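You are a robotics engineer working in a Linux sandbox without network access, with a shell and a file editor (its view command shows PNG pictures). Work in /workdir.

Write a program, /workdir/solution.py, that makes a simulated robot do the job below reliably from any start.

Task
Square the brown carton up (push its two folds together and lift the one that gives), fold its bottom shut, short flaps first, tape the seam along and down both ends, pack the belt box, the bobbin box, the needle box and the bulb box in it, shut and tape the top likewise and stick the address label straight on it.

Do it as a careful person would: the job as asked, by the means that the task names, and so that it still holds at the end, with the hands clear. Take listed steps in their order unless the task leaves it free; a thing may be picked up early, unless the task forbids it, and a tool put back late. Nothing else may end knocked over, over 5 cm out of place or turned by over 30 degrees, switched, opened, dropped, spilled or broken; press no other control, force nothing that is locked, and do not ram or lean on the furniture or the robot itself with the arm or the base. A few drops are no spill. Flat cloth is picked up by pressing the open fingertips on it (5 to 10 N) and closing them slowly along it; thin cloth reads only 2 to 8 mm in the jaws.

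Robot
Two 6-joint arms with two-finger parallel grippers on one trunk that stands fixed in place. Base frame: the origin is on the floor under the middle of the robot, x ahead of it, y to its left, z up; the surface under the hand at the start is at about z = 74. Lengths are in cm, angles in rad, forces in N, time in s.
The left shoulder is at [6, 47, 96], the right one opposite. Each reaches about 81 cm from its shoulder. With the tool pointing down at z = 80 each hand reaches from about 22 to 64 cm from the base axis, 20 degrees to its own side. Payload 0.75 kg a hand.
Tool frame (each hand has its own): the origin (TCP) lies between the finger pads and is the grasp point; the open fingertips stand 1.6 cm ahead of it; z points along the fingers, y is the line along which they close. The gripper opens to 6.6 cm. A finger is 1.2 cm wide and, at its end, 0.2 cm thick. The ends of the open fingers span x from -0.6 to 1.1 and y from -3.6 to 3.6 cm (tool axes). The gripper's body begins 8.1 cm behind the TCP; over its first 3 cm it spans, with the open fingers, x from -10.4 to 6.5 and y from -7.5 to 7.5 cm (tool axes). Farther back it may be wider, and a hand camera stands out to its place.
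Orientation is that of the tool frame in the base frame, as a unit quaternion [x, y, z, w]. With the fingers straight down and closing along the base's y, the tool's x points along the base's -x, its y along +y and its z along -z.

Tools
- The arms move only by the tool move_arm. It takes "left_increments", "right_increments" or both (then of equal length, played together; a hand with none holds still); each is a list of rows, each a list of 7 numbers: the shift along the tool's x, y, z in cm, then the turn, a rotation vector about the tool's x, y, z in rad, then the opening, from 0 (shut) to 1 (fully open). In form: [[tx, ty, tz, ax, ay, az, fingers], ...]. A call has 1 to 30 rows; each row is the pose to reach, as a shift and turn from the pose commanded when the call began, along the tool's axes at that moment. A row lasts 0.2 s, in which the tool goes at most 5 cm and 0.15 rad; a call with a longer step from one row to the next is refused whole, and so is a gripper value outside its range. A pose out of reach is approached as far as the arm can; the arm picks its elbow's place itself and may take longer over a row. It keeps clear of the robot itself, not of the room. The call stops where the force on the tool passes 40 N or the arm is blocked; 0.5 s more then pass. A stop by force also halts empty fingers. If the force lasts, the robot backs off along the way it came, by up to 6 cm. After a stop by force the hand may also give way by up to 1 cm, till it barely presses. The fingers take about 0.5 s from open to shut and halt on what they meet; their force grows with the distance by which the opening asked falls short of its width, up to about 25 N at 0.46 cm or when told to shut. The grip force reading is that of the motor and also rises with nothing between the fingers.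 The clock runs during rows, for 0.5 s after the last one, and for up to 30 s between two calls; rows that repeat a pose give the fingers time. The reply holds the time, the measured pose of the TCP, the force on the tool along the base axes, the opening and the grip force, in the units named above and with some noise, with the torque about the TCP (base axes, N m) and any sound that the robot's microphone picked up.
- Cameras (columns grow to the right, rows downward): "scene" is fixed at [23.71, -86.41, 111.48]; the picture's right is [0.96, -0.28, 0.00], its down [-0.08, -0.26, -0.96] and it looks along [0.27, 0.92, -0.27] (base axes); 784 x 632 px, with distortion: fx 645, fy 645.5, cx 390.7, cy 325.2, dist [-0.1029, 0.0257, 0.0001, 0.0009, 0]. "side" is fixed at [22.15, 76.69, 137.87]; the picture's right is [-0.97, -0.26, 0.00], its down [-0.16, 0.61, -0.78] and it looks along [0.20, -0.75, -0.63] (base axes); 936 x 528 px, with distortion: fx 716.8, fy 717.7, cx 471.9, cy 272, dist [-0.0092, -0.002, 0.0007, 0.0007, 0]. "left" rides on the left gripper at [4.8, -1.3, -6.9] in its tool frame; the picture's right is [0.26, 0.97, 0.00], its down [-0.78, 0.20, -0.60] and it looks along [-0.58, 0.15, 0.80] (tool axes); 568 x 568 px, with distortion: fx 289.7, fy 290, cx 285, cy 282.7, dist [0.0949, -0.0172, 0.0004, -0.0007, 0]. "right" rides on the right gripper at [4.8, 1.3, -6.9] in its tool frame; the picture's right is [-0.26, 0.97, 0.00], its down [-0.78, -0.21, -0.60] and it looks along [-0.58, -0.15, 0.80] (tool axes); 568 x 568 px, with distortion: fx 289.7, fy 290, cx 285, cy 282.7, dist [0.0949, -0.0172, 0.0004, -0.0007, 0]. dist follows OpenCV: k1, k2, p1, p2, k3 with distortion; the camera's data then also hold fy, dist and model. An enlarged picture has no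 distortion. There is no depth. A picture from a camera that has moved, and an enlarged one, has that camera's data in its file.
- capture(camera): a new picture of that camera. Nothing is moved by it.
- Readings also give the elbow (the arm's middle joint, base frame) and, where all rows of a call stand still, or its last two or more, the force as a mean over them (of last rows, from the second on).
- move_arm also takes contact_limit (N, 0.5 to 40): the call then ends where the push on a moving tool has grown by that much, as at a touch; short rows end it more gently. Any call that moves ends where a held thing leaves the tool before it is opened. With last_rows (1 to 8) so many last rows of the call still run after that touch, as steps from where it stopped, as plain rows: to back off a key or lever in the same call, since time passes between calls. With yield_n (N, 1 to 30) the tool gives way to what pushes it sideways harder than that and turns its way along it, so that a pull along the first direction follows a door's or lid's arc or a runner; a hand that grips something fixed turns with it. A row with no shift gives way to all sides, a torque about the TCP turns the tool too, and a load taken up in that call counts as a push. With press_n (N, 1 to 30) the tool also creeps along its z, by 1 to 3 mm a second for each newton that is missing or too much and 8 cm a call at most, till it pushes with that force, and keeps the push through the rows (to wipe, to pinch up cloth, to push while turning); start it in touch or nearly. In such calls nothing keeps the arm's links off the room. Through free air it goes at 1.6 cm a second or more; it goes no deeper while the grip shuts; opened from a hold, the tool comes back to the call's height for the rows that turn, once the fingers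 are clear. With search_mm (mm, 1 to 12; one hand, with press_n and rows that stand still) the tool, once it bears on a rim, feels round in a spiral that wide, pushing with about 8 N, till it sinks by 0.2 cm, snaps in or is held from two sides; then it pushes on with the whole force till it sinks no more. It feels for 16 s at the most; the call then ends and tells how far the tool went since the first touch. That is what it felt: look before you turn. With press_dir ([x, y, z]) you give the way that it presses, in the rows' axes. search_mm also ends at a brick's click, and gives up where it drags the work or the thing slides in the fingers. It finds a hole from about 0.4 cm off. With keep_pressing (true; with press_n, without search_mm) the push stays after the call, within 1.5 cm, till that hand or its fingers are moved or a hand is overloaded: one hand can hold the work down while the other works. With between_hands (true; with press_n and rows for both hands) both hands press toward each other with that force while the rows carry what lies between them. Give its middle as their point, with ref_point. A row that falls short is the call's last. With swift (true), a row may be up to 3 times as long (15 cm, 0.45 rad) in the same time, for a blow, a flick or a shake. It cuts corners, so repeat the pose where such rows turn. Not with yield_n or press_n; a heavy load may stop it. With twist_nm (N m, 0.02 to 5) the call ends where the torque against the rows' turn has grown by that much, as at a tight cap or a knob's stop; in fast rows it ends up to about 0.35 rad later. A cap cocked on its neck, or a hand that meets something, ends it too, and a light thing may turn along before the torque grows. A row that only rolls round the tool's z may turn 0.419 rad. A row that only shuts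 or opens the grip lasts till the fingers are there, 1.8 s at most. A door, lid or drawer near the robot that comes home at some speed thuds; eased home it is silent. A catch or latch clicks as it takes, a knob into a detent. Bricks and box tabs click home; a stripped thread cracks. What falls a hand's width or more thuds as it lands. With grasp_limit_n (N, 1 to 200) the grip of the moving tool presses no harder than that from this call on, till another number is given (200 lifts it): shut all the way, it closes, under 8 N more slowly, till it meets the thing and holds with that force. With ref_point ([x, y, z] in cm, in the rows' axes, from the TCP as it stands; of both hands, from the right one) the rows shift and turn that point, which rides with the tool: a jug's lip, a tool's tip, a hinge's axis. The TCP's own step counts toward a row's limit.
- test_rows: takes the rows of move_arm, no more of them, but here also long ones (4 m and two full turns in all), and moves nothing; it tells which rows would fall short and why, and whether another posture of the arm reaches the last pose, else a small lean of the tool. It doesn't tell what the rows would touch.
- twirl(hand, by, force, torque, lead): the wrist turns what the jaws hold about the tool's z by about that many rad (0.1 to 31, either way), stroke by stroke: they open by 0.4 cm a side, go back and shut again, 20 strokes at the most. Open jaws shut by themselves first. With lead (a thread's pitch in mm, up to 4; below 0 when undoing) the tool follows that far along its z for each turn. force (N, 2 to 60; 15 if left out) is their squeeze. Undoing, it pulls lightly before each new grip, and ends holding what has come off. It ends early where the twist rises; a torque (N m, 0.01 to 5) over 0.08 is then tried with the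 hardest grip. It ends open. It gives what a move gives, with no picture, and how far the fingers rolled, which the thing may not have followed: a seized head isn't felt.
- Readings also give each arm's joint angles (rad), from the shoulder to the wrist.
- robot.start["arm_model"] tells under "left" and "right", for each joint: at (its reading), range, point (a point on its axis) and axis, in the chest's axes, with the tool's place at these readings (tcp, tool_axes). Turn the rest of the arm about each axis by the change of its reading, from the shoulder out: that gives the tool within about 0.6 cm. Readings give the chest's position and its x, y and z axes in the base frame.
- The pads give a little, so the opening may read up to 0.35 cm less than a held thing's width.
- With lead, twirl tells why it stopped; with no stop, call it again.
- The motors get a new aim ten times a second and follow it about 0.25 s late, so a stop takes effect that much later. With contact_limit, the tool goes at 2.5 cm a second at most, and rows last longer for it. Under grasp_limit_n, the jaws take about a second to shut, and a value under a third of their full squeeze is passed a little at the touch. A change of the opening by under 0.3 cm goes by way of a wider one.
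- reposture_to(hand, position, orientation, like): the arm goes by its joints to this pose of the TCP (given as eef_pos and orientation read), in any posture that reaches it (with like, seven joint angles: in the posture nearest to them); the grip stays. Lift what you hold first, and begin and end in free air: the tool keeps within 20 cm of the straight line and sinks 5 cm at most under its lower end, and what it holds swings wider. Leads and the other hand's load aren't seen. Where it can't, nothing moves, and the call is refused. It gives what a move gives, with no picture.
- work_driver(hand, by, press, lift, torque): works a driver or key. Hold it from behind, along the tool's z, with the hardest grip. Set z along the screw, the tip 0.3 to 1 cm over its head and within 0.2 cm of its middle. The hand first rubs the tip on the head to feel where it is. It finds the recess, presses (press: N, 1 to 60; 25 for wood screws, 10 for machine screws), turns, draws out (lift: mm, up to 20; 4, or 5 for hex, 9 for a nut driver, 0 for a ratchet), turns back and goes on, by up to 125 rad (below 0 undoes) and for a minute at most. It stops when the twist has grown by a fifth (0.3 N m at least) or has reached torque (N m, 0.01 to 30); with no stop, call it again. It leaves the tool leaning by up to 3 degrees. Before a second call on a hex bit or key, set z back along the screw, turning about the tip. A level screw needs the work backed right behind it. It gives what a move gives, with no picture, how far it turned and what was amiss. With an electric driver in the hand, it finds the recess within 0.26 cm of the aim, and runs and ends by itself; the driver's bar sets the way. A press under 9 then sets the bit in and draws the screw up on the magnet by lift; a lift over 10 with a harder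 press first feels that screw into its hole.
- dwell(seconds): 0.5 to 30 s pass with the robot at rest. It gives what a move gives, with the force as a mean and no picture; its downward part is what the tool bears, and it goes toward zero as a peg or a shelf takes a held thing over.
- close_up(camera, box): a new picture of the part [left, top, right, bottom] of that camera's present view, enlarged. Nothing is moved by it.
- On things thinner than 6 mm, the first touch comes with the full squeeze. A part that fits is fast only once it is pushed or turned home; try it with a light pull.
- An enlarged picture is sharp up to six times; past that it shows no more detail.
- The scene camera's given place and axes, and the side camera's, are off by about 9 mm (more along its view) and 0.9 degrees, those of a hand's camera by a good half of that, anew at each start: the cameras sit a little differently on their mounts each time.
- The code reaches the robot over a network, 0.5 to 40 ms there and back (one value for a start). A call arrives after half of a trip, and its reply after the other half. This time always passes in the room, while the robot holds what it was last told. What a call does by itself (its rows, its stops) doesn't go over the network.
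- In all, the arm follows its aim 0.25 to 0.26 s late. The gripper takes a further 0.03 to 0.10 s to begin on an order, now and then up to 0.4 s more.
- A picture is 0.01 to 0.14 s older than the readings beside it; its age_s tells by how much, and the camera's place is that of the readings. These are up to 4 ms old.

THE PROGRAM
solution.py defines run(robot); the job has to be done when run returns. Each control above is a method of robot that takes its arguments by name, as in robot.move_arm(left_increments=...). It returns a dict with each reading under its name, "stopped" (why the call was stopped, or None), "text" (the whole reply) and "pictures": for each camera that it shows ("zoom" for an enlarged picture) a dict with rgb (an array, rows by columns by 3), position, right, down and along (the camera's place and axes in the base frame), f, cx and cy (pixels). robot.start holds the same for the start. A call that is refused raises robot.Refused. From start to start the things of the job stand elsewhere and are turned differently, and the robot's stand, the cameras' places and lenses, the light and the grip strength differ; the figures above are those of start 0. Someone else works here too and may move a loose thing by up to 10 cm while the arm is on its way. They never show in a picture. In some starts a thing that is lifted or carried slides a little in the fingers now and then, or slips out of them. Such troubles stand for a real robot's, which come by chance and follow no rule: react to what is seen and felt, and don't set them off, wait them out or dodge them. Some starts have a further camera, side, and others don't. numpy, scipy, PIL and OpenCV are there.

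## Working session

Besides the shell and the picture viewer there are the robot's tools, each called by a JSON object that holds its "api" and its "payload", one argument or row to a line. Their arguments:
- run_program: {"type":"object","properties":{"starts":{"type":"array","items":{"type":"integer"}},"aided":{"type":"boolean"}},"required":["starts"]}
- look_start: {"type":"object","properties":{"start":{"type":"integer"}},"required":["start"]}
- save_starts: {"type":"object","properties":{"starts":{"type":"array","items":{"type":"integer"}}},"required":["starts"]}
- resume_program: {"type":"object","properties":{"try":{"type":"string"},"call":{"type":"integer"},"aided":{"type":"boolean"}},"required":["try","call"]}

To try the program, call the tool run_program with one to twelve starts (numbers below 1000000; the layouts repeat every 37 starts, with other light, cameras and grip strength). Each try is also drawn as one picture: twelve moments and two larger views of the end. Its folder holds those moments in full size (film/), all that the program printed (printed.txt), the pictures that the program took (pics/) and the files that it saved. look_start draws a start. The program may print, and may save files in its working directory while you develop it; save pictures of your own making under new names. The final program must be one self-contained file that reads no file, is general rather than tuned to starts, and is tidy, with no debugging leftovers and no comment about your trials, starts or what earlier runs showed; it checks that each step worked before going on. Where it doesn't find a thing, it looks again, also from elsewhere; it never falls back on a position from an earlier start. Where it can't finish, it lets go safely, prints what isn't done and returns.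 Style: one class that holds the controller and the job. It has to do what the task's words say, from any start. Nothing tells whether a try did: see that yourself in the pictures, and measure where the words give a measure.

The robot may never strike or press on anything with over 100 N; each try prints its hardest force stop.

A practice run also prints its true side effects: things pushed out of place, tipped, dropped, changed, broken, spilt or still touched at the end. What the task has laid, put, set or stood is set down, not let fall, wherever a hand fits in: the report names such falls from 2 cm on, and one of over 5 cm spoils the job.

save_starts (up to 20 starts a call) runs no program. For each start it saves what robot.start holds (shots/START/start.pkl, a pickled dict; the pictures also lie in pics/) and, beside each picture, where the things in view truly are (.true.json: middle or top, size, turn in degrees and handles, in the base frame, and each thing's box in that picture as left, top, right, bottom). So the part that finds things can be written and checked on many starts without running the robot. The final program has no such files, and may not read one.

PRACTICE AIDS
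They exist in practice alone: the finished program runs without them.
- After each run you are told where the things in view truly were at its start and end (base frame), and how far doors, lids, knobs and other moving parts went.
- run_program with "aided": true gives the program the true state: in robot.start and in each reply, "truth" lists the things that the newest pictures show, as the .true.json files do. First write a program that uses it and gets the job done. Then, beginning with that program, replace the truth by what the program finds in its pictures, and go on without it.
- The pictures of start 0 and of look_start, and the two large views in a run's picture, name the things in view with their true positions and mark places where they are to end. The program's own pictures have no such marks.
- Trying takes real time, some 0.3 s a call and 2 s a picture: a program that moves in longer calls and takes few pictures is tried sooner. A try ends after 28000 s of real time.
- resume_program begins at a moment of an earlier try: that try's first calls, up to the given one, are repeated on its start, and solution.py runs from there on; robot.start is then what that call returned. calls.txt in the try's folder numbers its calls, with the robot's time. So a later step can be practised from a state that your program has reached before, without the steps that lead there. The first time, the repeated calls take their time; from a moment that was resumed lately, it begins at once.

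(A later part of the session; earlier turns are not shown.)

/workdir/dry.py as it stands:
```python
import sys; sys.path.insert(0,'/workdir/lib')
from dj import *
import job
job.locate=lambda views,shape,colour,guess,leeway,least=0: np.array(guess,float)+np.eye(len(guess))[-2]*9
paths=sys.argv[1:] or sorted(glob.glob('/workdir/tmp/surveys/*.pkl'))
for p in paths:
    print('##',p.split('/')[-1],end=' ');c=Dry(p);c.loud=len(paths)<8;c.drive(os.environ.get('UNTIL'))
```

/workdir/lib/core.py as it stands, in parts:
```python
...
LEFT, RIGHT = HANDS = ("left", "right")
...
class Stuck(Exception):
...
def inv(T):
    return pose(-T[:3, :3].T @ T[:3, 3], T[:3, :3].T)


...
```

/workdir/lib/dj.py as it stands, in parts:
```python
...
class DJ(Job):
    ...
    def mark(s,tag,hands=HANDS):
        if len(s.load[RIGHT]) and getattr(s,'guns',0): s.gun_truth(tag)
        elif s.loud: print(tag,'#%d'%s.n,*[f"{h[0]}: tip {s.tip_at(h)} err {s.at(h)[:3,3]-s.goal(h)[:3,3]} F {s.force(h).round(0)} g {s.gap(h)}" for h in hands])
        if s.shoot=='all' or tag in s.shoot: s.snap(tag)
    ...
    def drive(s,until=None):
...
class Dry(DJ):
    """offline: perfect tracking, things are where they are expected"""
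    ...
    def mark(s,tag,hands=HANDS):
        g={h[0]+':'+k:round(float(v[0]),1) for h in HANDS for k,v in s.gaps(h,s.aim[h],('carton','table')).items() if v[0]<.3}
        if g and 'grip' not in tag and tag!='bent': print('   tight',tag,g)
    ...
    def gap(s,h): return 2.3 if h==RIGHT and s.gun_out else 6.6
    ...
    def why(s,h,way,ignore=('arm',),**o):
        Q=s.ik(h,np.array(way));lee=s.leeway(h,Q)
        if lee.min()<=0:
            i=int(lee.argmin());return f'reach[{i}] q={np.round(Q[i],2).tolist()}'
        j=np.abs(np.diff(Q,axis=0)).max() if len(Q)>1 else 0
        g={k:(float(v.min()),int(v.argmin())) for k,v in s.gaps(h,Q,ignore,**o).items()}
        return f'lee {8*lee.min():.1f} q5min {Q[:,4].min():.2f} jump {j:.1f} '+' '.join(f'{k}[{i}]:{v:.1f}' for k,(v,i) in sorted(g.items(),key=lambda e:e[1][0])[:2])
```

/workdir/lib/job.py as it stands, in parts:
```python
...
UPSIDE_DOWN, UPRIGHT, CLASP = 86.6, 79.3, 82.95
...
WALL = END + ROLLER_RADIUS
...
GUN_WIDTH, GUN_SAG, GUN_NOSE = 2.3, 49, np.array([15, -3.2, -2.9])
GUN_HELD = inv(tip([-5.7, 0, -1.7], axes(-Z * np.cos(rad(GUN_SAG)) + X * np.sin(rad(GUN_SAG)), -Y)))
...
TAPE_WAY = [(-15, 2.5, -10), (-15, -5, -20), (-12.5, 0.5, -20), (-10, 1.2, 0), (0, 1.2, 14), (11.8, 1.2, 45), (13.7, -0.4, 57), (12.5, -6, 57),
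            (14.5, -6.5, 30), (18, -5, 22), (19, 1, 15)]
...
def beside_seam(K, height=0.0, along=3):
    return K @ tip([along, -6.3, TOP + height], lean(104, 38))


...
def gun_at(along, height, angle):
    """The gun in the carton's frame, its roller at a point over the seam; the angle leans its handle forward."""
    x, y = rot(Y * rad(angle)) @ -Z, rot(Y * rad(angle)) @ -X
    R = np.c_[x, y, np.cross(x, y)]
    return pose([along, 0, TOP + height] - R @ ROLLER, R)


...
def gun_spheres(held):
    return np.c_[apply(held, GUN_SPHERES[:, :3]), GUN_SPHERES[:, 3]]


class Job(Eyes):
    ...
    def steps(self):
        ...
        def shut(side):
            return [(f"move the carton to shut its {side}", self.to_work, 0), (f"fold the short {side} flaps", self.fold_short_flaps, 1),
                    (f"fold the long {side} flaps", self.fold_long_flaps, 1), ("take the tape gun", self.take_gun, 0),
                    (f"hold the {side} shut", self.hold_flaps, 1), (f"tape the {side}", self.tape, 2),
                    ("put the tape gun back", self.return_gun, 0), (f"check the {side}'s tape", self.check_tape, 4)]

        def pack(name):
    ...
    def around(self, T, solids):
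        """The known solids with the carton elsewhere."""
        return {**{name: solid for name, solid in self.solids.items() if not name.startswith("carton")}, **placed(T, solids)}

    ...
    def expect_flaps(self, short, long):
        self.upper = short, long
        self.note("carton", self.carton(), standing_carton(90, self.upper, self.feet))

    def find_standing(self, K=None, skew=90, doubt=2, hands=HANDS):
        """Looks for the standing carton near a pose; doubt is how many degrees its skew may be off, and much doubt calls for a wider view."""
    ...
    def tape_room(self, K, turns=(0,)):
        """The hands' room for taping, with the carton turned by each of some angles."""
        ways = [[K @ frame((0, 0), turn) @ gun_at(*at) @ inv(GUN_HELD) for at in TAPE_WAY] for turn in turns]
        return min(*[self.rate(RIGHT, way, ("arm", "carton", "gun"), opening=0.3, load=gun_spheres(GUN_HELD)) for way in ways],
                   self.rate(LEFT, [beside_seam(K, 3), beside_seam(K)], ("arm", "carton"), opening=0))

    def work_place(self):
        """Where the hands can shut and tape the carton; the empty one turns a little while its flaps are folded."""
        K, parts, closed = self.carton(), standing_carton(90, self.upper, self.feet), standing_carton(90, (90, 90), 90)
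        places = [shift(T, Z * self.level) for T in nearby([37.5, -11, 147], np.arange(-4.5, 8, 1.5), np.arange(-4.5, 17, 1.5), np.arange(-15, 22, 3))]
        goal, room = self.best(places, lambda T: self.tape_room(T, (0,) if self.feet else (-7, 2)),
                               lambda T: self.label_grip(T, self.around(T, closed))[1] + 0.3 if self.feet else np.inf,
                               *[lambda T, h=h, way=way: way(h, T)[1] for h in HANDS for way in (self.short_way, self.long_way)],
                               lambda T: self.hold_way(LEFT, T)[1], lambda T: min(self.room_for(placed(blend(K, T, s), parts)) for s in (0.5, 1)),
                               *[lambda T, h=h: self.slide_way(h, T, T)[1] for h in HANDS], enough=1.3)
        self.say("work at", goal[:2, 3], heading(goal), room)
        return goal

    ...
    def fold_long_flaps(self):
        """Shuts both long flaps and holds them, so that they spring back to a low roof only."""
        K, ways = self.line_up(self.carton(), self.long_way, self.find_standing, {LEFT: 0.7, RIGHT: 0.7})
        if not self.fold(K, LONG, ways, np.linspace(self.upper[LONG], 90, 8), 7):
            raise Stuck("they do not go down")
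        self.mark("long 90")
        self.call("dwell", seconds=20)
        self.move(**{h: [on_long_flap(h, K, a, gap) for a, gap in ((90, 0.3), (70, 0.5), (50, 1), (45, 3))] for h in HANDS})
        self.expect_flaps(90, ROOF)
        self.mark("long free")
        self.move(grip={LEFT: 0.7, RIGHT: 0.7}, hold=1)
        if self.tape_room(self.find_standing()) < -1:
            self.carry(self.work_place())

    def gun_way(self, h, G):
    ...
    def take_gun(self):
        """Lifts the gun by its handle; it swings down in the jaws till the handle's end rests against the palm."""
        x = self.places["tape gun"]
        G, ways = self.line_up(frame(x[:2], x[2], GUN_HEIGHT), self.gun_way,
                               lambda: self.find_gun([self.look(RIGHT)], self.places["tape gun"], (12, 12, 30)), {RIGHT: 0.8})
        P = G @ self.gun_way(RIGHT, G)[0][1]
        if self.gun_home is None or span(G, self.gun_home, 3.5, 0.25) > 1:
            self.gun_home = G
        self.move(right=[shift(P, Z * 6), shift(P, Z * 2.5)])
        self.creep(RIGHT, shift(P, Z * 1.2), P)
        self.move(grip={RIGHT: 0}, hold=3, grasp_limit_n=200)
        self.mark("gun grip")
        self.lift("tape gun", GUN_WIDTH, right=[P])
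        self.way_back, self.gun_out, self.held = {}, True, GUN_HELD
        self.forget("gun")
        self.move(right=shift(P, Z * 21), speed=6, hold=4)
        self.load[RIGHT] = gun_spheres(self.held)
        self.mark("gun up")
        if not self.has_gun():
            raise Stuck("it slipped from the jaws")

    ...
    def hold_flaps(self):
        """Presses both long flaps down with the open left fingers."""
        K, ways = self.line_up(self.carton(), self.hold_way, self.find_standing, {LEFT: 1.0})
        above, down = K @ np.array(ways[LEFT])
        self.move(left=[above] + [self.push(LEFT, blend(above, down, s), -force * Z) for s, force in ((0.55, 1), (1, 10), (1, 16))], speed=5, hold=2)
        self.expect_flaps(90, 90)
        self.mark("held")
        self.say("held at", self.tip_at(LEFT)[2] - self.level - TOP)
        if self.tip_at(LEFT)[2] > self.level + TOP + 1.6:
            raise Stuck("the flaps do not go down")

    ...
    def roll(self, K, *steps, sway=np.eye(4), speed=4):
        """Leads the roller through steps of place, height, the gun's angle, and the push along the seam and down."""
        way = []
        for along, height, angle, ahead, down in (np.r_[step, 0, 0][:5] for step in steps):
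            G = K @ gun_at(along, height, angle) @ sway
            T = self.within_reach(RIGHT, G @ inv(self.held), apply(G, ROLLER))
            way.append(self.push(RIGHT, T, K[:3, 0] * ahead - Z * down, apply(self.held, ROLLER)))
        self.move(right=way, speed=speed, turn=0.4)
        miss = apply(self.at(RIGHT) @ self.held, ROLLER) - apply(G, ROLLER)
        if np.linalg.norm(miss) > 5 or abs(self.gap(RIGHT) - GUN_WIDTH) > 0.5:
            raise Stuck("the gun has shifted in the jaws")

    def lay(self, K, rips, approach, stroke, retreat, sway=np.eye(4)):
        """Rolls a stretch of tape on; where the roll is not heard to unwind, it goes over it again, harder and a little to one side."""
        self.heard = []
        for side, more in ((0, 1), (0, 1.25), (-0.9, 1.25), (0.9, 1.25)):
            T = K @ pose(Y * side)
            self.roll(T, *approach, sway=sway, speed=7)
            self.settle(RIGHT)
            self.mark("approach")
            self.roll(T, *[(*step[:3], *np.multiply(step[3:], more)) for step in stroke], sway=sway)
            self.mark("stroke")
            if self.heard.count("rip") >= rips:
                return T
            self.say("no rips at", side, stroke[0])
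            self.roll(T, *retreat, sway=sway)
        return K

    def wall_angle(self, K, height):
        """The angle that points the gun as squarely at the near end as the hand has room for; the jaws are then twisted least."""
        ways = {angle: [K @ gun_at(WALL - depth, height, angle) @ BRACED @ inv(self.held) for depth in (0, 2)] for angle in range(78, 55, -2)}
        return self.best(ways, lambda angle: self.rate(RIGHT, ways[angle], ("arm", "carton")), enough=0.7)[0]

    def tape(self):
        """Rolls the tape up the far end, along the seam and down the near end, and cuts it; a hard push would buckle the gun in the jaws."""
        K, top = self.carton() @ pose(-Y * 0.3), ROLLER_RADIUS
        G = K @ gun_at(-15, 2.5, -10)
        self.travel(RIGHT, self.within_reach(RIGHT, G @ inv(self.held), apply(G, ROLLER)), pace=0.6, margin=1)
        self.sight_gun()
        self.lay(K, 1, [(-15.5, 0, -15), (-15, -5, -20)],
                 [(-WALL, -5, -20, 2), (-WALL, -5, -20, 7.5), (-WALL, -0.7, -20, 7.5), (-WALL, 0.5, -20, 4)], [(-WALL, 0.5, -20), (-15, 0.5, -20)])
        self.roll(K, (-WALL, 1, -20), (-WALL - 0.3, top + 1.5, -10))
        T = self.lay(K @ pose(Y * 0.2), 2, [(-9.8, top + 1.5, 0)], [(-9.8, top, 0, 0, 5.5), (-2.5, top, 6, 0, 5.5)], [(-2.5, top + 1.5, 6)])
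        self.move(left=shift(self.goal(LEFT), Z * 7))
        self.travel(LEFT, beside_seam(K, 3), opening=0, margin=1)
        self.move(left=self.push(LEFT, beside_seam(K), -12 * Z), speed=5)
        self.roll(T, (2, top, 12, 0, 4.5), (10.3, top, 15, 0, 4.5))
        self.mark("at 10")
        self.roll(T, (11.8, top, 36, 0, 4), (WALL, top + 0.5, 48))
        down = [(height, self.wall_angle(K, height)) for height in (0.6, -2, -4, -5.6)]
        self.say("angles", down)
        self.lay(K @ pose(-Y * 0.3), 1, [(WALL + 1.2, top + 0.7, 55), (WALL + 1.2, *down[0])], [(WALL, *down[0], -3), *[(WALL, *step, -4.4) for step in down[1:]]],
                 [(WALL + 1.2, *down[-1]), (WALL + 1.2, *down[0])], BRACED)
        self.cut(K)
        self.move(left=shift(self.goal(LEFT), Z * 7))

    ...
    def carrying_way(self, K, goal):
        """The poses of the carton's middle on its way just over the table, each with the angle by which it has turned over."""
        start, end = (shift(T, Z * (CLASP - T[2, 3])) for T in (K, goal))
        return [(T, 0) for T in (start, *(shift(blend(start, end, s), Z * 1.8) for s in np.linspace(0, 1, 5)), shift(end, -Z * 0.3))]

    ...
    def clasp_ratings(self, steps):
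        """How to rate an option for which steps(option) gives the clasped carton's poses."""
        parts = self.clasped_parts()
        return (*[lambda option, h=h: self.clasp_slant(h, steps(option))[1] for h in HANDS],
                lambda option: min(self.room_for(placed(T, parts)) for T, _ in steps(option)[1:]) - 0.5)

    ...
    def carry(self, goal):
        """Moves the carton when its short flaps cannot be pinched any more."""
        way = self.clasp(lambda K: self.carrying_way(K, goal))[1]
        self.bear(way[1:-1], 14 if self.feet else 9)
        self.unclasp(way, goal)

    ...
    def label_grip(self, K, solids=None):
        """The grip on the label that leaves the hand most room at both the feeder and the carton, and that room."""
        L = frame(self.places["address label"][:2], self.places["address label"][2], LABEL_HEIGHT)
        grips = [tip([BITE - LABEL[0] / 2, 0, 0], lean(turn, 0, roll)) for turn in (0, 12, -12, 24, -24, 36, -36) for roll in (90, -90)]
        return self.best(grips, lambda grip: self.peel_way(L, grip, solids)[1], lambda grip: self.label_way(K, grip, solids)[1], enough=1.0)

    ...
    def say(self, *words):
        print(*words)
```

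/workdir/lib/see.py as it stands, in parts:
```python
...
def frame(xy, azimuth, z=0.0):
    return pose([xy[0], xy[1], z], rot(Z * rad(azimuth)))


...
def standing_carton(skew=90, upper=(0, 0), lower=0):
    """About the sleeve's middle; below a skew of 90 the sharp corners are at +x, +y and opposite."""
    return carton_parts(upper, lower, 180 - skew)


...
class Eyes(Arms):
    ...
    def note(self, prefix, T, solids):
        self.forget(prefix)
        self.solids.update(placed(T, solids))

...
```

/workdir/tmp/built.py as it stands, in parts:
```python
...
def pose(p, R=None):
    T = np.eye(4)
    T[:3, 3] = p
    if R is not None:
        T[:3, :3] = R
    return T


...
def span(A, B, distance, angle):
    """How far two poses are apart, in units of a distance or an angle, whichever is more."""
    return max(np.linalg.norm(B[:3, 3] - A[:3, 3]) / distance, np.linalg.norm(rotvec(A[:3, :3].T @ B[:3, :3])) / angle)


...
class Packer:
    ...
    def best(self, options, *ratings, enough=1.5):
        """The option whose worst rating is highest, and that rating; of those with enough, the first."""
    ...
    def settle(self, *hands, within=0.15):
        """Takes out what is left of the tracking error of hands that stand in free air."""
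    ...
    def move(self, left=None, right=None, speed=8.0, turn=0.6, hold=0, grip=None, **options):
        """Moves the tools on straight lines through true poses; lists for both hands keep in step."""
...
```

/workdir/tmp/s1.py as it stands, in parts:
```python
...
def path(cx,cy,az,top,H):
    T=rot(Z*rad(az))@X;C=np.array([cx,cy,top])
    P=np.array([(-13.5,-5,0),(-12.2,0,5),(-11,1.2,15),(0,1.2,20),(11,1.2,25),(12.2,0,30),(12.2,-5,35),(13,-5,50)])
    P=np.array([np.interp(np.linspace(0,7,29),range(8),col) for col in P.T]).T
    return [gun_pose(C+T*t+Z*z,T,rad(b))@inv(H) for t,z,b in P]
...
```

```bash
cd /workdir; cat lib/dj.py; cat solution.py | head -60
```

```text
import pickle,os,glob,json,time,traceback,sys
from job import *
import see
np.set_printoptions(precision=1,suppress=True,linewidth=200)
INDEX='/workdir/runs/states.txt'
def draw(v,solids=None,colour=None):
    im=np.ascontiguousarray(v['rgb'][...,::-1]);im[v['hidden']]=im[v['hidden']]*.7
    if colour: im[cv2.Canny((colour_map(v,colour)>.5).astype(np.uint8)*255,50,100)>0]=(255,0,0)
    if solids: im[cv2.Canny(silhouette(v,corners(solids))*255,50,100)>0]=(0,255,0)
    return im
class Shell:
    def __init__(s,start): s.start=start
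class DJ(Job):
    pried=0.0;shoot=();loud=True;dry=False;edge=28
    level, feet, upper, gun_home, done, way_back, gun_out, bound_for = UPSIDE_DOWN, 0, (0, 0), None, 0, {}, False, None
    def __init__(s,robot):
        if 'arm_model' in robot.start and robot.start.get('t',0)<1e-6:
            super().__init__(robot);s.n=0
        else:
            key=np.r_[robot.start['t']/20,robot.start['left_eef_pos'],robot.start['right_eef_pos']]
            rows=[json.loads(l) for l in open(INDEX)]
            row=min(rows[::-1],key=lambda r:np.abs(np.array(r[1])-key).sum());print('resume',row[0],np.abs(np.array(row[1])-key).sum().round(2))
            s.__dict__.update(pickle.load(open(row[0],'rb')));s.robot=robot;s.last=robot.start;s.limits[5]=-3.034,3.034
        s.shots=[];s.truth={t['name']:t for t in robot.start.get('truth',[])};s.heard=[]
    heard=[]
    def save(s,name):
        d=lambda:{k:v for k,v in s.__dict__.items() if k not in('robot','shots','last','truth','shoot','loud','until','guns','watch','patience','quiet','variant')}
        if s.dry: pickle.dump(d(),open(f'/workdir/tmp/dry/{s.tag}_last.pkl','wb'))
        else:
            if s.lastcall!='move_arm': s.call('dwell',seconds=.5)
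            path=os.path.abspath(f's{s.n}.pkl');pickle.dump(d(),open(path,'wb'))
            key=np.r_[s.last['t']/20,s.last['left_eef_pos'],s.last['right_eef_pos']]
            open(INDEX,'a').write(json.dumps([path,key.tolist(),s.n])+'\n');print(f'== {s.done} {name} #{s.n}')
        if s.until and s.until in name: raise Done()
    def call(s,name,**kw):
        s.n+=1;s.lastcall=name;r=super().call(name,**kw)
        if r.get('pictures'):
            for t in r.get('truth',[]):s.truth[t['name']]=t
            s.moved(r.get('truth',[]))
        if name=='move_arm':
            extra=[l for l in r['text'].split('\n') if not l.startswith(('left_','right_','chest','t:','stops so far')) and 'joints allow' not in l]
            if extra: print('   !',s.n,str(extra)[:150])
        return r
    def moved(s,truth):
        known=s.__dict__.setdefault('known',{})
        for t in truth:
            n=t['name']
            if n.startswith(('brown carton','folded')) or 'centre' not in t or (n=='red tape gun' and s.gun_out) or n==getattr(s,'held_name',0) and s.way_back or (n=='address label' and s.done>30): continue
            p=np.r_[t['centre'],t.get('tilt',0)/10];o=known.get(n)
            if o is None or np.abs(p-o[0]).max()>.55:
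                if o is not None: print(f'   MOVED {n} #{o[1]}..{s.n} by',p[:3]-o[0][:3],'tilt',t.get('tilt'))
                known[n]=[p,s.n]
            else: o[1]=s.n
    def say(s,*w): print('  ',*[round(float(x),2) if isinstance(x,float) else x for x in w])
    def force(s,h): return np.array(s.last[h+'_contact_force'])
    def mark(s,tag,hands=HANDS):
        if len(s.load[RIGHT]) and getattr(s,'guns',0): s.gun_truth(tag)
        elif s.loud: print(tag,'#%d'%s.n,*[f"{h[0]}: tip {s.tip_at(h)} err {s.at(h)[:3,3]-s.goal(h)[:3,3]} F {s.force(h).round(0)} g {s.gap(h)}" for h in hands])
        if s.shoot=='all' or tag in s.shoot: s.snap(tag)
    def boxes(s,tag):
        if not getattr(s,'watch',0) or s.dry: return
        s.truth={};s.look(LEFT);c=s.truth.get('brown carton inside')
        print(tag,s.n,'tip',s.tip_at(LEFT),c and c['top'][:2],*[f"{n[:3]}{t['centre']}t{t['tilt']}" for n in BOXES for t in [s.truth.get(n)] if t and t['centre'][1]<12])
    def gun_truth(s,tag):
        K=s.carton();s.truth={};s.call('capture',camera='scene')
        if 'red tape gun' not in s.truth: s.call('capture',camera='right')
        g=s.truth.get('red tape gun');T=s.at(RIGHT);est=apply(inv(K)@T@s.held,ROLLER)-Z*TOP
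        if not g or s.done not in(10,28): print(tag,'#%d'%s.n,'g',s.gap(RIGHT));return
        def G(x): return T@s.held@pose(x[:3],rot(x[3:]))
        def r(x): return np.r_[apply(G(x),[0,1.5,0])-g['centre'],apply(G(x),[-9.5,0,0])-g['handles'][0],(np.degrees(np.arccos(G(x)[2,2]))-g['tilt'])*.2,(np.abs(G(x)[2,:3])@[15.35,6.25,2.9]*2-np.diff(g['foot_top_z']))*.5,(inv(T)@G(x))[[0,2],1]*4]
        xx=least_squares(r,np.zeros(6)).x;Gt=G(xx);c=s.truth.get('brown carton');Kt=K
        if c:
            Kt=frame(c['centre'][:2],heading(K)+(c['yaw']-heading(K)+90)%180-90,s.level);Kt=Kt@pose(Y*7.67*np.sign((inv(Kt)@K)[1,3]))
        A=inv(Kt)@Gt;B=inv(K)@T@s.held;b=lambda A:np.degrees(np.arctan2(-A[0,0],-A[2,0]))
        print(f' G {tag:8s} #{s.n} est',est,'true',apply(A,ROLLER)-Z*TOP,'axis',np.degrees(A[[0,2],2]).round(),'b %.0f/%.0f'%(b(B),b(A)),'K',(inv(K)@Kt)[:2,3],'%.0f'%heading(inv(K)@Kt),'g',s.gap(RIGHT),'rot',np.degrees(xx[3:]).round(),'cmd',apply(inv(K)@s.goal(RIGHT)@s.held,ROLLER)-Z*TOP)
    def snap(s,tag,centre=None,size=24):
        if centre is None:
            centre=np.mean([T[:3,3] for n,(T,_) in s.solids.items() if n.startswith('carton')] or [np.r_[s.places['carton'][:2],82]],0)
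        v=s.scene_view;uv=project(v,centre);r=size*v['focal'][0]/np.linalg.norm(v['pose'][:3,3]-centre)
        uv=np.clip(uv,[r,r*.85],[783-r,631-r*.85])
        s.truth={};im=s.call('close_up',camera='scene',box=[int(uv[0]-r),int(uv[1]-r*.85),int(uv[0]+r),int(uv[1]+r*.85)])['pictures']['zoom']['rgb']
        s.add(im[...,::-1],tag);s.show(tag)
    def sketch(s,v,solids,colour):
        if not s.dry: s.add(draw(v,solids,colour),'fit')
    def add(s,im,tag):
        im=np.ascontiguousarray(im);cv2.putText(im,f'{tag} #{s.n}',(8,34),0,im.shape[1]/600,(0,255,255),2);s.shots.append(im);cv2.imwrite(f'snap_{len(s.shots):02d}.jpg',im)
    def develop(s,camera,picture):
        v=super().develop(camera,picture)
        if camera=='scene' and v['rgb'].shape[:2]==(632,784): s.scene_view={k:v[k] for k in('pose','focal','centre')}
        VIEWS.append({k:v[k] for k in v});del VIEWS[:-8]
        return v
    def show(s,tag=''):
        o=[]
        for n,t in sorted(s.truth.items()):
            if 'now' in t:
                if abs(t['now'])>1.5 and n not in('brown carton back wall','brown carton left wall'): o.append(''.join(w[0] for w in n.split()[2:])+':%.0f'%t['now'])
            elif n=='brown carton':o.append(f"{t.get('centre')}y{t.get('yaw')}t{t.get('tilt')}")
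        if o:print('   T',tag,' '.join(o))
    def sheet(s,cols=4,w=400):
        ims=[cv2.resize(i,(w,int(i.shape[0]*w/i.shape[1])),interpolation=cv2.INTER_AREA) for i in s.shots]
        if not ims:return
        H=max(i.shape[0] for i in ims);cols=min(cols,len(ims));M=np.zeros((H*((len(ims)+cols-1)//cols),cols*w,3),np.uint8)
        for k,i in enumerate(ims):M[k//cols*H:k//cols*H+i.shape[0],k%cols*w:k%cols*w+w]=i
        cv2.imwrite('sheet.jpg',M);cv2.imwrite('/workdir/tmp/m.png',M)
    def trouble(s,what):
        print('   at',s.n,[f'{x.name}:{x.lineno}' for x in traceback.extract_tb(sys.exc_info()[2])][1:])
        if s.dry: raise Done()
        if hasattr(s,'scene_view'): s.snap('trouble');pickle.dump(VIEWS[-8:],open(f'trouble_{s.n}.pkl','wb'))
        s.troubles=getattr(s,'troubles',0)+1
        if s.troubles>s.patience: raise Done()
    patience=5;until=None
    def drive(s,until=None):
        t0=time.time();s.until=until;s.troubles=0;out=sys.stdout
        if s.quiet: sys.stdout=open('log.txt','w',buffering=1)
        try: s.work()
        except Done: pass
        except Exception: traceback.print_exc(file=sys.stdout);print('CRASH')
        finally:
            s.sheet();print('real %.0fs'%(time.time()-t0));sys.stdout=out
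            if s.quiet: print(*[l[:170] for l in open('log.txt') if l.startswith(('Could','   at ','Not done','The carton','real','CRASH','   label off','   no rips','   bare'))],sep='')
    quiet=False
class Done(Exception): pass
VIEWS=[];GUNS=[]

class Dry(DJ):
    """offline: perfect tracking, things are where they are expected"""
    dry=True;loud=False
        s.__dict__.update(pickle.load(open(path,'rb')));s.shots=[];s.truth={};s.worst={};s.limits[5]=-3.034,3.034;s.last={};s.robot=Shell(0);s.robot.Refused=KeyboardInterrupt;s.done=s.done or 1;s.call('dwell');s.tag=os.path.basename(path)[:2]
    def call(s,name,**kw):
        s.n+=1;s.last=dict(s.last,t=0,stopped=None,text='');s.heard=['rip']*5+['snap']
        for h in HANDS:
            q=np.zeros(7);q[JOINTS]=s.aim[h]-s.offset[h];s.last[h+'_joint angles']=q;T=s.fk(h,q[JOINTS]);s.last[h+'_eef_pos']=T[:3,3];s.last[h+'_orientation']=Rotation.from_matrix(T[:3,:3]).as_quat()
            s.last[h+'_finger_gap']=s.opening[h]*6.6
        return s.last
    def look(s,camera,*a): return {'rgb':np.zeros((2,2,3)),'camera':camera,'pose':s.at(camera)@s.mount[camera] if camera in HANDS else s.scene_view['pose']}
    def find(s,name,h,shape,colour,guess,leeway,views,least=0):
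        s.places[name]=np.array(guess,float);return s.places[name]
    def mark(s,tag,hands=HANDS):
        g={h[0]+':'+k:round(float(v[0]),1) for h in HANDS for k,v in s.gaps(h,s.aim[h],('carton','table')).items() if v[0]<.3}
        if g and 'grip' not in tag and tag!='bent': print('   tight',tag,g)
    def sheet(s): pass
    def sight_gun(s): pass
    def sight_turn(s,*a): return 0
    def sight_label(s): T=s.at(RIGHT)@s.held;s.look_from(LEFT,T[:3,3],26,facing=T[:3,2])
    def check_tape(s): s.park(LEFT)
    def check_box(s,n): pass
    def lift(s,*a,**k): pass
    def has_gun(s): return s.gun_out
    def gap(s,h): return 2.3 if h==RIGHT and s.gun_out else 6.6
    def fold(s,K,kind,*a):
        super().fold(K,kind,*a)
        if kind==LONG and not s.feet: s.places['carton'][2]-=float(os.environ.get('TURN',8))
        return True
    def touch_table(s,*a): super().touch_table(*a);return 0
    def add(s,*a): pass
    def tips_apart(s): return 38.0 if s.tip_at(RIGHT)[2]<78 else 35.0
    def say(s,*w):
        if s.loud: print('  ',*[round(x,1) if isinstance(x,float) else x for x in w])
    def why(s,h,way,ignore=('arm',),**o):
        Q=s.ik(h,np.array(way));lee=s.leeway(h,Q)
        if lee.min()<=0:
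            i=int(lee.argmin());return f'reach[{i}] q={np.round(Q[i],2).tolist()}'
        j=np.abs(np.diff(Q,axis=0)).max() if len(Q)>1 else 0
        g={k:(float(v.min()),int(v.argmin())) for k,v in s.gaps(h,Q,ignore,**o).items()}
        return f'lee {8*lee.min():.1f} q5min {Q[:,4].min():.2f} jump {j:.1f} '+' '.join(f'{k}[{i}]:{v:.1f}' for k,(v,i) in sorted(g.items(),key=lambda e:e[1][0])[:2])
import sys; sys.path.insert(0,'/workdir/lib')
from dj import *
class V(DJ):
    def wall(self,b,f,yaw,speed=4,peek=False):
        K=self.carton()@pose(-Y*.3);S=turn_about(np.eye(4),ROLLER,X*rad(yaw))
        self.heard=[]
        self.roll(K,(-15.5,0,-15),(-15,-4.7,b),sway=S,speed=7);self.settle(RIGHT)
        if peek:
            self.roll(K,(-WALL,-4.7,b,2),(-WALL,-4.7,b,f),(-WALL,-2.5,b,f),sway=S,speed=speed);self.mark('mid')
            h=self.held;self.sight_gun();self.held=h
            self.roll(K,(-WALL,-.7,b,f),sway=S,speed=speed)
        else: self.roll(K,(-WALL,-4.7,b,2),(-WALL,-4.7,b,f),(-WALL,-.7,b,f),sway=S,speed=speed)
        self.mark('end');print('>>>',b,f,yaw,speed,self.heard)
        self.roll(K,(-WALL,.5,b),(-15.5,0,-15),speed=7)
    def tape(self):
        K=self.carton()
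        for i,group in enumerate(([(-20,4.5,6),(-20,4.5,0),(-20,6,0,4,True)],[(-20,6,6),(-20,6,6,10),(-20,8,8,4,True)],[(-10,4.5,6),(-10,6,6),(-10,6,0)],[(-35,4.5,6),(-35,6,6),(-35,8,6)])):
            if i: self.return_gun();self.take_gun()
            G = K @ gun_at(-15, 2.5, -10)
            self.travel(RIGHT, self.within_reach(RIGHT, G @ inv(self.held), apply(G, ROLLER)), pace=0.6, margin=1)
            self.sight_gun()
            for v in group:
                try: self.wall(*v)
                except Stuck as e: print(v,e)
def run(robot):
    c=V(robot);c.guns=1;c.loud=False;c.shoot=();c.patience=0;c.quiet=True
    c.drive("tape the")
```

```bash
cd /workdir; cp lib/job.py lib/job_v8.py; python - <<'EOF'
import re
p='lib/job.py';s=open(p).read()
old=s[s.index('    def lay(self, K, rips'):s.index('    def wall_angle')]
new='''    def lay(self, K, rips, approach, stroke, retreat, sway=np.eye(4)):
        """Rolls a stretch of tape on; where the roll is not heard to unwind, it goes over it again. Gives the frame in which that worked."""
        self.heard = []
        for side, more in ((0, 1), (0, 1.15), (-0.8, 1), (0.8, 1)):
            T = K @ pose(Y * side)
            self.roll(T, *approach, sway=sway, speed=7)
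            self.settle(RIGHT)
            self.mark("approach")
            self.roll(T, *[(*step[:3], *np.multiply(step[3:], more)) for step in stroke], sway=sway)
            self.mark("stroke")
            if self.heard.count("rip") >= rips:
                return T
            self.say("no rips at", side, stroke[0])
            self.roll(T, *retreat, sway=sway)

'''
s=s.replace(old,new)
s=s.replace('''        self.lay(K, 1, [(-15.5, 0, -15), (-15, -5, -20)],
                 [(-WALL, -5, -20, 2), (-WALL, -5, -20, 7.5), (-WALL, -0.7, -20, 7.5), (-WALL, 0.5, -20, 4)], [(-WALL, 0.5, -20), (-15, 0.5, -20)])
        self.roll(K, (-WALL, 1, -20), (-WALL - 0.3, top + 1.5, -10))
        T = self.lay(K @ pose(Y * 0.2), 2, [(-9.8, top + 1.5, 0)], [(-9.8, top, 0, 0, 5.5), (-2.5, top, 6, 0, 5.5)], [(-2.5, top + 1.5, 6)])
''','''        if self.lay(K, 1, [(-15.5, 0, -15), (-15, -5, -18)], [(-WALL, -5, -18, 2), (-WALL, -5, -18, 6.5), (-WALL, -0.7, -18, 6.5), (-WALL, 0.5, -18, 4)],
                    [(-WALL, 0.5, -18), (-15, 0.5, -18)]) is None:
            raise Stuck("the tape does not take on the far end")
        self.roll(K, (-WALL, 1, -18), (-WALL - 0.3, top + 1.5, -10))
        T = self.lay(K @ pose(Y * 0.2), 2, [(-9.8, top + 1.5, 0)], [(-9.8, top, 0, 0, 5.5), (-2.5, top, 6, 0, 5.5)], [(-2.5, top + 1.5, 6)])
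        T = K if T is None else T
''')
s=s.replace('''        if np.linalg.norm(miss) > 5 or abs(self.gap(RIGHT) - GUN_WIDTH) > 0.5:''','''        if np.linalg.norm(miss) > 5 or not -0.2 < self.gap(RIGHT) - self.held_width < 0.6:''')
s=s.replace('''        self.way_back, self.gun_out, self.held = {}, True, GUN_HELD
''','''        self.way_back, self.gun_out, self.held, self.held_width = {}, True, GUN_HELD, min(self.gap(RIGHT), 2.2)
''')
open(p,'w').write(s)
EOF
grep -h "gun grip #\|gun up" runs/099_*/log.txt runs/100_*/log.txt | awk '{print $1,$2,$NF}' | tr '\n' ';'; echo; grep -h " G " runs/100_start26/log.txt runs/100_start27/log.txt | grep -o " g [0-9.]*" | tr '\n' ' '
cat > solution.py <<'EOF'
import sys; sys.path.insert(0,'/workdir/lib')
from dj import *
def run(robot):
    c=DJ(robot);c.guns=1;c.loud=False;c.shoot=();c.patience=1;c.quiet=True;c.held_width=2.16
    c.drive("check the")
EOF
grep "^== " runs/100_start20/log.txt | head -12
```

```text
gun grip 2.18;gun up 2.16;T gun rw:89;gun grip 2.18;gun up 2.18;T gun rw:89;gun grip 2.18;gun up 2.18;T gun rw:90;gun grip 2.18;gun up 2.13;T gun rw:90;gun grip 2.2;gun up 2.17;T gun rbf:94;gun grip 2.17;gun up 2.17;T gun rw:89;gun grip 2.24;gun up 2.18;T gun rw:89;gun grip 2.27;gun up 2.18;T gun rw:92;gun grip 2.18;gun up 2.18;T gun rw:92;gun grip 2.18;gun up 2.18;T gun rw:92;gun grip 2.16;gun up 2.16;T gun rw:90;gun grip 2.16;gun up 2.16;T gun rw:90;gun grip 2.21;gun up 2.18;T gun rw:90;gun grip 2.18;gun up 2.18;T gun rw:90;gun grip 2.18;gun up 2.18;T gun rw:89;gun grip 2.18;gun up 2.16;T gun rw:89;gun grip 2.18;gun up 2.16;T gun rw:89;gun grip 2.18;gun up 2.16;T gun rw:89;gun grip 2.18;gun up 2.18;T gun ltf:95;gun grip 2.21;gun up 2.18;T gun rw:90;gun grip 2.18;gun up 2.18;T gun rw:90;gun grip 2.18;gun up 2.18;T gun rw:90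;gun grip 2.18;gun up 2.18;T gun ltf:95;gun grip 2.18;gun up 2.18;T gun ltf:95;gun grip 2.18;gun up 2.18;T gun rw:91;gun grip 2.18;gun up 2.18;T gun rw:91;gun grip 2.2;gun up 2.17;T gun rw:90;gun grip 2.18;gun up 2.16;T gun rw:90;gun grip 2.18;gun up 2.17;T gun rw:90;gun grip 2.18;gun up 2.17;T gun rw:90;gun grip 2.17;gun up 2.17;T gun rw:90;gun grip 2.21;gun up 2.16;T gun rw:89;gun grip 2.16;gun up 2.16;T gun rw:90;gun grip 2.16;gun up 2.16;T gun ltf:94;gun grip 2.17;gun up 2.17;T gun rw:87;
 g 2.18  g 2.22  g 2.3  g 2.18  g 2.18  g 2.21  g 2.18  g 2.32  g 2.32  g 2.3  g 2.18  g 2.22  g 2.29  g 2.18  g 2.18  g 2.18  g 2.18  g 2.32  g 2.32  g 2.29  g 2.17  g 2.3  g 2.32  g 2.17  g 2.17  g 2.31  g 2.18  g 2.39  g 2.39  g 2.35  g 2.41  g 2.41  g 2.37  g 2.44  g 2.39  g 2.37  g 2.45  g 2.38  g 2.24  g 2.16  g 2.21  g 2.24  g 2.09  g 2.06  g 2.1  g 2.09  g 2.11  g 2.16  g 1.97  g 2.17  g 2.31  g 2.32  g 2.18  g 2.17  g 2.18  g 2.18  g 2.3  g 2.32  g 2.23  g 2.17  g 2.32  g 2.35  g 2.18  g 2.18  g 2.32  g 2.18  g 2.44  g 2.42  g 2.23  g 2.17  g 2.31  g 2.31  g 2.18  g 2.17  g 2.25  g 2.18  g 2.28  g 2.31  g 2.23 == 1 find the things #57
== 2 ease the carton's creases #89
== 3 push its folds together #124
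== 4 stand it up #145
== 5 square it #169
== 6 move the carton to shut its bottom #205
== 7 fold the short bottom flaps #223
== 8 fold the long bottom flaps #245
== 9 take the tape gun #259
== 10 hold the bottom shut #272
== 11 tape the bottom #366
== 12 put the tape gun back #379
```

{"api": "resume_program", "payload": {
  "try": "100_start20",
  "call": 272,
  "aided": true
}}

```text
start 20: the program ran to its end; ended at 513 s after 55 calls; force stops 0; side effects: none; picture: runs/109_start20/film.png
truly, at the start (base frame, cm): brown carton middle [44.4, -8.4, 74.2], turned -105.0 degrees; belt box middle [53.8, 17.8, 75.9], turned -86.0 degrees; brown carton inside top [40.1, -7.3, 81.8], turned -105.0 degrees; bobbin box middle [45.3, 17.0, 75.8], turned -91.0 degrees; needle box middle [35.2, 21.3, 75.6], turned 0.0 degrees; bulb box middle [35.5, 12.8, 76.1], turned 5.0 degrees; address label middle [67.5, -35.7, 81.5], turned -91.0 degrees; brown carton back bottom flap middle [32.0, -20.6, 75.1], turned to 0.0 degrees (shut 90.0, open 0.0); brown carton right bottom flap middle [31.5, -24.1, 74.4], turned to -0.0 degrees (shut 90.0, open 0.0); brown carton front bottom flap middle [35.8, -6.2, 74.2], turned to 0.0 degrees (shut 90.0, open 0.0); brown carton left bottom flap middle [37.1, -2.9, 74.8], turned to 0.0 degrees (shut 90.0, open 0.0); brown carton back wall middle [40.6, -22.9, 75.1], turned to 178.0 degrees (shut 90.0, open 0.0); order tray middle [43.8, 17.4, 74.6], turned -88.0 degrees; brown carton right wall middle [39.7, -26.3, 74.4], turned to 2.0 degrees (shut 90.0, open 0.0); brown carton left wall middle [45.3, -5.0, 74.8], turned to 2.0 degrees (shut 90.0, open 0.0); brown carton back top flap middle [49.2, -25.2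, 75.1], turned to 0.0 degrees (shut 90.0, open 0.0)
truly, at the end (base frame, cm): brown carton middle [33.5, -16.2, 86.6], turned -37.0 degrees; belt box middle [53.8, 17.9, 75.9], turned -86.0 degrees; brown carton inside top [38.1, -10.0, 91.1], turned -37.0 degrees; bobbin box middle [45.3, 17.1, 75.8], turned -91.0 degrees; needle box middle [35.2, 21.4, 75.6], turned 0.0 degrees; bulb box middle [35.5, 12.9, 76.1], turned 5.0 degrees; address label middle [67.5, -35.7, 81.5], turned -91.0 degrees; brown carton right wall middle [47.2, -16.8, 86.6], turned to 88.9 degrees (shut 90.0, open 0.0); brown carton right bottom flap middle [44.2, -14.4, 91.2], turned to 92.6 degrees (shut 90.0, open 0.0); brown carton left bottom flap middle [32.3, -5.7, 91.0], turned to 94.1 degrees (shut 90.0, open 0.0); brown carton back bottom flap middle [40.6, -7.1, 91.7], turned to 90.4 degrees (shut 90.0, open 0.0); brown carton front bottom flap middle [35.8, -13.1, 91.7], turned to 90.5 degrees (shut 90.0, open 0.0); brown carton right top flap middle [47.2, -16.8, 78.2], turned to -0.0 degrees (shut 90.0, open 0.0); brown carton left wall middle [29.3, -3.4, 86.6], turned to 88.9 degrees (shut 90.0, open 0.0); brown carton back wall middle [42.9, -4.0, 86.6], turned to 91.1 degrees (shut 90.0, open 0.0); red tape gun middle [43.1, -51.3, 76.9], turned -22.0 degrees
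truly, parts that move: brown carton back bottom flap turns from 90 (shut) to 0 (open) degrees: 0 at the start, 0 to 90.5 on the way, 90.4 at the end; brown carton right bottom flap turns from 90 (shut) to 0 (open) degrees: -0 at the start, -0 to 93.6 on the way, 92.6 at the end; brown carton front bottom flap turns from 90 (shut) to 0 (open) degrees: 0 at the start, 0 to 90.5 on the way, 90.5 at the end; brown carton left bottom flap turns from 90 (shut) to 0 (open) degrees: 0 at the start, 0 to 94.2 on the way, 94.1 at the end; brown carton back wall turns from 90 (shut) to 0 (open) degrees: 178 at the start, 91.1 to 178 on the way, 91.1 at the end; brown carton right wall turns from 90 (shut) to 0 (open) degrees: 2 at the start, 2 to 88.9 on the way, 88.9 at the end; brown carton left wall turns from 90 (shut) to 0 (open) degrees: 2 at the start, 2 to 88.9 on the way, 88.9 at the end; brown carton back top flap turns from 90 (shut) to 0 (open) degrees: 0 at the start, 0 to 1.8 on the way, 1.5 at the end
resume /workdir/runs/100_start20/s272.pkl 0.08
real 124s
```

```bash
cd /workdir; cut -c1-190 runs/109_start20/log.txt; ls runs/109_start20/pics | tail -8
```

```text
   gun [ 0.3 -0.  -0.6  0.1  0.3 -0.5] [[110, 130], [15, 17]]
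 G approach #278 est [-15.   -0.2  -5.1] true [-15.4  -0.2  -5.1] axis [0. 0.] b -18/-17 K [0.1 0.2] 0 g 2.18 rot [0. 0. 1.] cmd [-15.   -0.3  -5. ]
   ! 279 ['heard: rip, rip']
 G stroke   #280 est [-10.4  -0.5   1.8] true [-12.4   0.    0.9] axis [-1.  1.] b -20/-15 K [0.1 0.2] 0 g 2.3 rot [ 0. -1.  5.] cmd [-9.7 -0.7  1. ]
 G approach #285 est [-9.9 -0.   2.7] true [-10.8  -0.3   2.5] axis [-0. -1.] b 0/2 K [0.1 0.2] 0 g 2.18 rot [0. 1. 2.] cmd [-9.8 -0.1  2.7]
   ! 286 ['heard: rip, rip, rip']
 G stroke   #287 est [-2.7 -0.2  1.6] true [-2.8  0.4  1.5] axis [0. 1.] b 6/6 K [0.1 0.2] 0 g 2.16 rot [-0. -1. -0.] cmd [-2.4  0.8 -0.2]
   ! 291 ['heard: rip, rip, rip, rip']
 G at 10    #292 est [10.3 -0.4  1.6] true [9.7 0.7 1.6] axis [-1.  1.] b 15/16 K [ 0.2 -0. ] -1 g 2.16 rot [-0. -1.  1.] cmd [10.5  0.6  0.1]
   angles [(0.6, 78), (-2, 78), (-4, 78), (-5.6, 78)]
 G approach #298 est [13.5 -1.1  0.4] true [13.3 -0.7 -0.1] axis [-6. 13.] b 78/76 K [ 0.2 -0. ] -1 g 2.18 rot [-1.  1. -2.] cmd [13.7 -1.3  0.4]
   ! 299 ['heard: rip']
 G stroke   #300 est [12.  -1.2 -4.8] true [12.6  0.6 -6.7] axis [-0.  7.] b 77/72 K [ 0.2 -0. ] -1 g 2.3 rot [ 6. -3. -6.] cmd [10.6 -1.1 -5.4]
   ! 302 ['heard: snap']
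 G cut      #303 est [18.6  0.2  1.3] true [19.7  2.   1. ] axis [2. 2.] b 16/12 K [ 0.2 -0. ] -1 g 2.24 rot [ 2. -3. -3.] cmd [19.  -0.3  1. ]
== 11 tape the bottom #304
over its place #310 g 2.21
laid #312 g 2.18
   MOVED red tape gun #255..315 by [0.6 0.3 0. ] tilt 0
== 12 put the tape gun back #316
   standing [ 38.1 -10.2 143.9  90.4  90.   90.4  90.   86.5]
== 13 check the bottom's tape #327
real 124s
356_right.json
356_right.png
358_right.json
358_right.png
360_left.json
360_left.png
362_left.json
362_left.png
```

```bash
cd /workdir; cat > tmp/q1.py <<'EOF'
import sys; sys.path.insert(0,'/workdir/lib')
from dj import *
c=Dry('/workdir/runs/100_start29/s638.pkl')
c.expect_flaps(90,54)
for hd in (126,129.2,132,135,138,141):
    K=frame((34.5,-12.6),hd,UPRIGHT)
    way=[K@gun_at(*at)@inv(GUN_HELD) for at in TAPE_WAY]
    print(hd,round(c.tape_room(K),2),c.why(RIGHT,way,("arm","carton","gun"),opening=.3,load=gun_spheres(GUN_HELD)),'|',c.why(LEFT,[beside_seam(K,3),beside_seam(K)],("arm","carton"),opening=0), '| label',round(c.label_grip(K,c.around(K,standing_carton(90,(90,90),90)))[1],2))
print({k:np.round(v,1).tolist() for k,v in c.places.items()})
EOF
python tmp/q1.py; sed -n '/def within_reach/,/^    def [a-z_]*(self, h, Q/p' lib/core.py | head -70; sed -n '/def rate/,/def plan/p' lib/core.py
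```

```text
126 -99.0 reach[6] q=[1.67, nan, nan, nan, nan, nan] | lee 0.6 q5min 1.40 jump 0.1 table[1]:10.1 card[0]:12.2 | label 1.0
129.2 -99.0 reach[6] q=[1.7, nan, nan, nan, nan, nan] | lee 1.3 q5min 1.30 jump 0.1 table[1]:10.1 card[0]:13.3 | label 0.87
132 0.93 lee 1.9 q5min 0.71 jump 0.8 platform[7]:0.9 feeder's label[1]:1.1 | lee 1.7 q5min 1.23 jump 0.1 table[1]:10.1 card[0]:14.3 | label 0.64
135 0.49 lee 2.6 q5min 0.73 jump 0.9 feeder's label[1]:0.5 platform[7]:0.6 | lee 2.1 q5min 1.16 jump 0.1 table[1]:10.1 card[1]:15.4 | label 0.53
138 -0.01 lee 3.1 q5min 0.75 jump 0.9 platform[9]:-0.0 feeder's label[1]:0.1 | lee 2.5 q5min 1.09 jump 0.1 table[1]:10.1 tray[1]:15.3 | label 0.53
141 -0.57 lee 3.6 q5min 0.74 jump 0.9 platform[9]:-0.6 feeder's label[1]:-0.1 | lee 2.8 q5min 1.02 jump 0.1 table[1]:10.1 tray[1]:15.1 | label 0.53
{'carton': [34.5, -12.4, 130.0, 92.4, -1.9, -32.7, 0.6, -33.9], 'belt box': [48.4, 27.8, 98.1], 'bobbin box': [40.0, 26.8, 94.8], 'needle box': [37.0, 30.2, 3.3], 'bulb box': [30.3, 21.6, 9.8], 'tape gun': [40.7, -43.5, -4.9], 'address label': [60.6, -25.6, -10.9]}
    def within_reach(self, h, T, point):
        """The pose T, turned about a point just so far that the arm is not stretched."""
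        wrist = T[:3, 3] - HAND_LENGTH * T[:3, 2]
        axis = unit(np.cross(wrist - point, self.shoulder[h] - wrist))
        return self.best([turn_about(T, point, axis * rad(a)) for a in range(13)], lambda T: self.leeway(h, self.ik(h, T)), enough=0.25)[0]

    def read_pose(self, h):
        return pose(self.last[h + "_eef_pos"], Rotation.from_quat(self.last[h + "_orientation"]).as_matrix())

    def joints(self, h):
        coarse, fine = np.array(self.last[h + "_joint angles"])[JOINTS], self.ik(h, self.read_pose(h))
        return (fine if np.abs(fine - coarse).max() < 0.03 else coarse) + self.offset[h]

    def at(self, h):
        return self.fk(h, self.joints(h))

    def goal(self, h):
        return self.fk(h, self.aim[h])

    def tip_at(self, h, side=0.0):
        return apply(self.at(h), [0, side, TIP])

    def gap(self, h):
        return self.last[h + "_finger_gap"]

    def resync(self, h):
        self.commanded[h], self.aim[h] = self.read_pose(h), self.joints(h)
        self.drift[h], self.bias[h] = np.zeros(6), np.zeros(6)

    # ---- clearance

    def body(self, h, Q, opening=None, load=None):
    def rate(self, h, way, ignore=("arm",), **options):
        """How roomy a way through some poses is, in cm; nearness to the joints' limits counts like nearness to a solid."""
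        Q = self.ik(h, subdivided(way, 4))
        leeway = self.leeway(h, Q).min()
        if leeway <= 0.03 or np.abs(np.diff(Q, axis=0)).max(initial=0) > 0.5:
            return -99.0
        return min(8 * leeway, self.clearance(h, Q[::4], ignore, **options).min())

    def best(self, options, *ratings, enough=1.5):
        """The option whose worst rating is highest, and that rating; of those with enough, the first."""
        choice, highest = None, -np.inf
        for option in options:
            worst = enough
            for rating in ratings:
                if worst > highest:
                    worst = min(worst, rating(option))
            if worst > highest:
                choice, highest = option, worst
            if highest >= enough:
                break
        return choice, highest

    def plan(self, h, target, margin=2.0, ignore=()):
```

```bash
cd /workdir; python - <<'EOF'
p='lib/job.py';s=open(p).read()
s=s.replace('''                    (f"fold the long {side} flaps", self.fold_long_flaps, 1), ("take the tape gun", self.take_gun, 0),
                    (f"hold the {side} shut", self.hold_flaps, 1), (f"tape the {side}", self.tape, 2),
                    ("put the tape gun back", self.return_gun, 0), (f"check the {side}'s tape", self.check_tape, 4)]
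''','''                    (f"fold the long {side} flaps", self.fold_long_flaps, 1), (f"make room to tape the {side}", self.to_taping, 0),
                    ("take the tape gun", self.take_gun, 0), (f"hold the {side} shut", self.hold_flaps, 1), (f"tape the {side}", self.tape, 3),
                    ("put the tape gun back", self.return_gun, 0), (f"check the {side}'s tape", self.check_tape, 5)]
''')
s=s.replace('''        self.move(grip={LEFT: 0.7, RIGHT: 0.7}, hold=1)
        if self.tape_room(self.find_standing()) < -1:
            self.carry(self.work_place())
''','''
    def to_taping(self):
        """Moves the carton if it has turned so far under the fingers that the gun has no room."""
        self.move(grip={LEFT: 0.7, RIGHT: 0.7}, hold=1)
        K = self.find_standing()
        if self.tape_room(K) < -1:
            goal = self.work_place()
            if span(K, goal, 2, 0.1) > 1 and self.best([goal], *self.clasp_ratings(lambda T: self.carrying_way(K, T)))[1] > -1:
                self.carry(goal)
''')
s=s.replace('''        self.expect_flaps(90, 90)
        self.mark("held")''','''        self.note("carton", K, standing_carton(90, (90, 90), self.feet))
        self.mark("held")''')
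s=s.replace('''        self.mark("at 10")
''','''        self.expect_flaps(90, 90)
        self.mark("at 10")
''')
s=s.replace('lambda T: self.tape_room(T, (0,) if self.feet else (-7, 2))','lambda T: self.tape_room(T, (-2, 0) if self.feet else (-7, 2))')
open(p,'w').write(s)
p='lib/dj.py';s=open(p).read()
s=s.replace('s.done not in(10,28)','s.done not in(11,30)').replace("s.done>30","s.done>32")
s=s.replace("def gap(s,h): return 2.3 if","def gap(s,h): return 2.2 if")
open(p,'w').write(s)
EOF
cat dev_solution.py; cp dev_solution.py solution.py; cat dryall.sh; (./dryall.sh 20 29 2>&1 | tail -20)
```

```text
import sys; sys.path.insert(0,'/workdir/lib')
from dj import *
def run(robot):
    c=DJ(robot);c.guns=1;c.watch=1;c.loud=True;c.shoot='all';c.patience=3;c.quiet=True
    c.drive()
#!/bin/bash
cd /workdir; export OMP_NUM_THREADS=1 OPENBLAS_NUM_THREADS=1
L=${@:-$(ls tmp/surveys | sed 's/.pkl//')}
mkdir -p tmp/dry; echo $L | tr ' ' '\n' | xargs -P2 -I{} sh -c 'python dry.py tmp/surveys/{}.pkl > tmp/dry/{}.txt 2>&1'
for i in $L; do echo "$i $(grep -E 'Could not|   at |Error|tight|real' tmp/dry/$i.txt | tr -s ' ' | tr '\n' '|' | cut -c1-200)"; done
20 real 37s|
29 real 30s|
```

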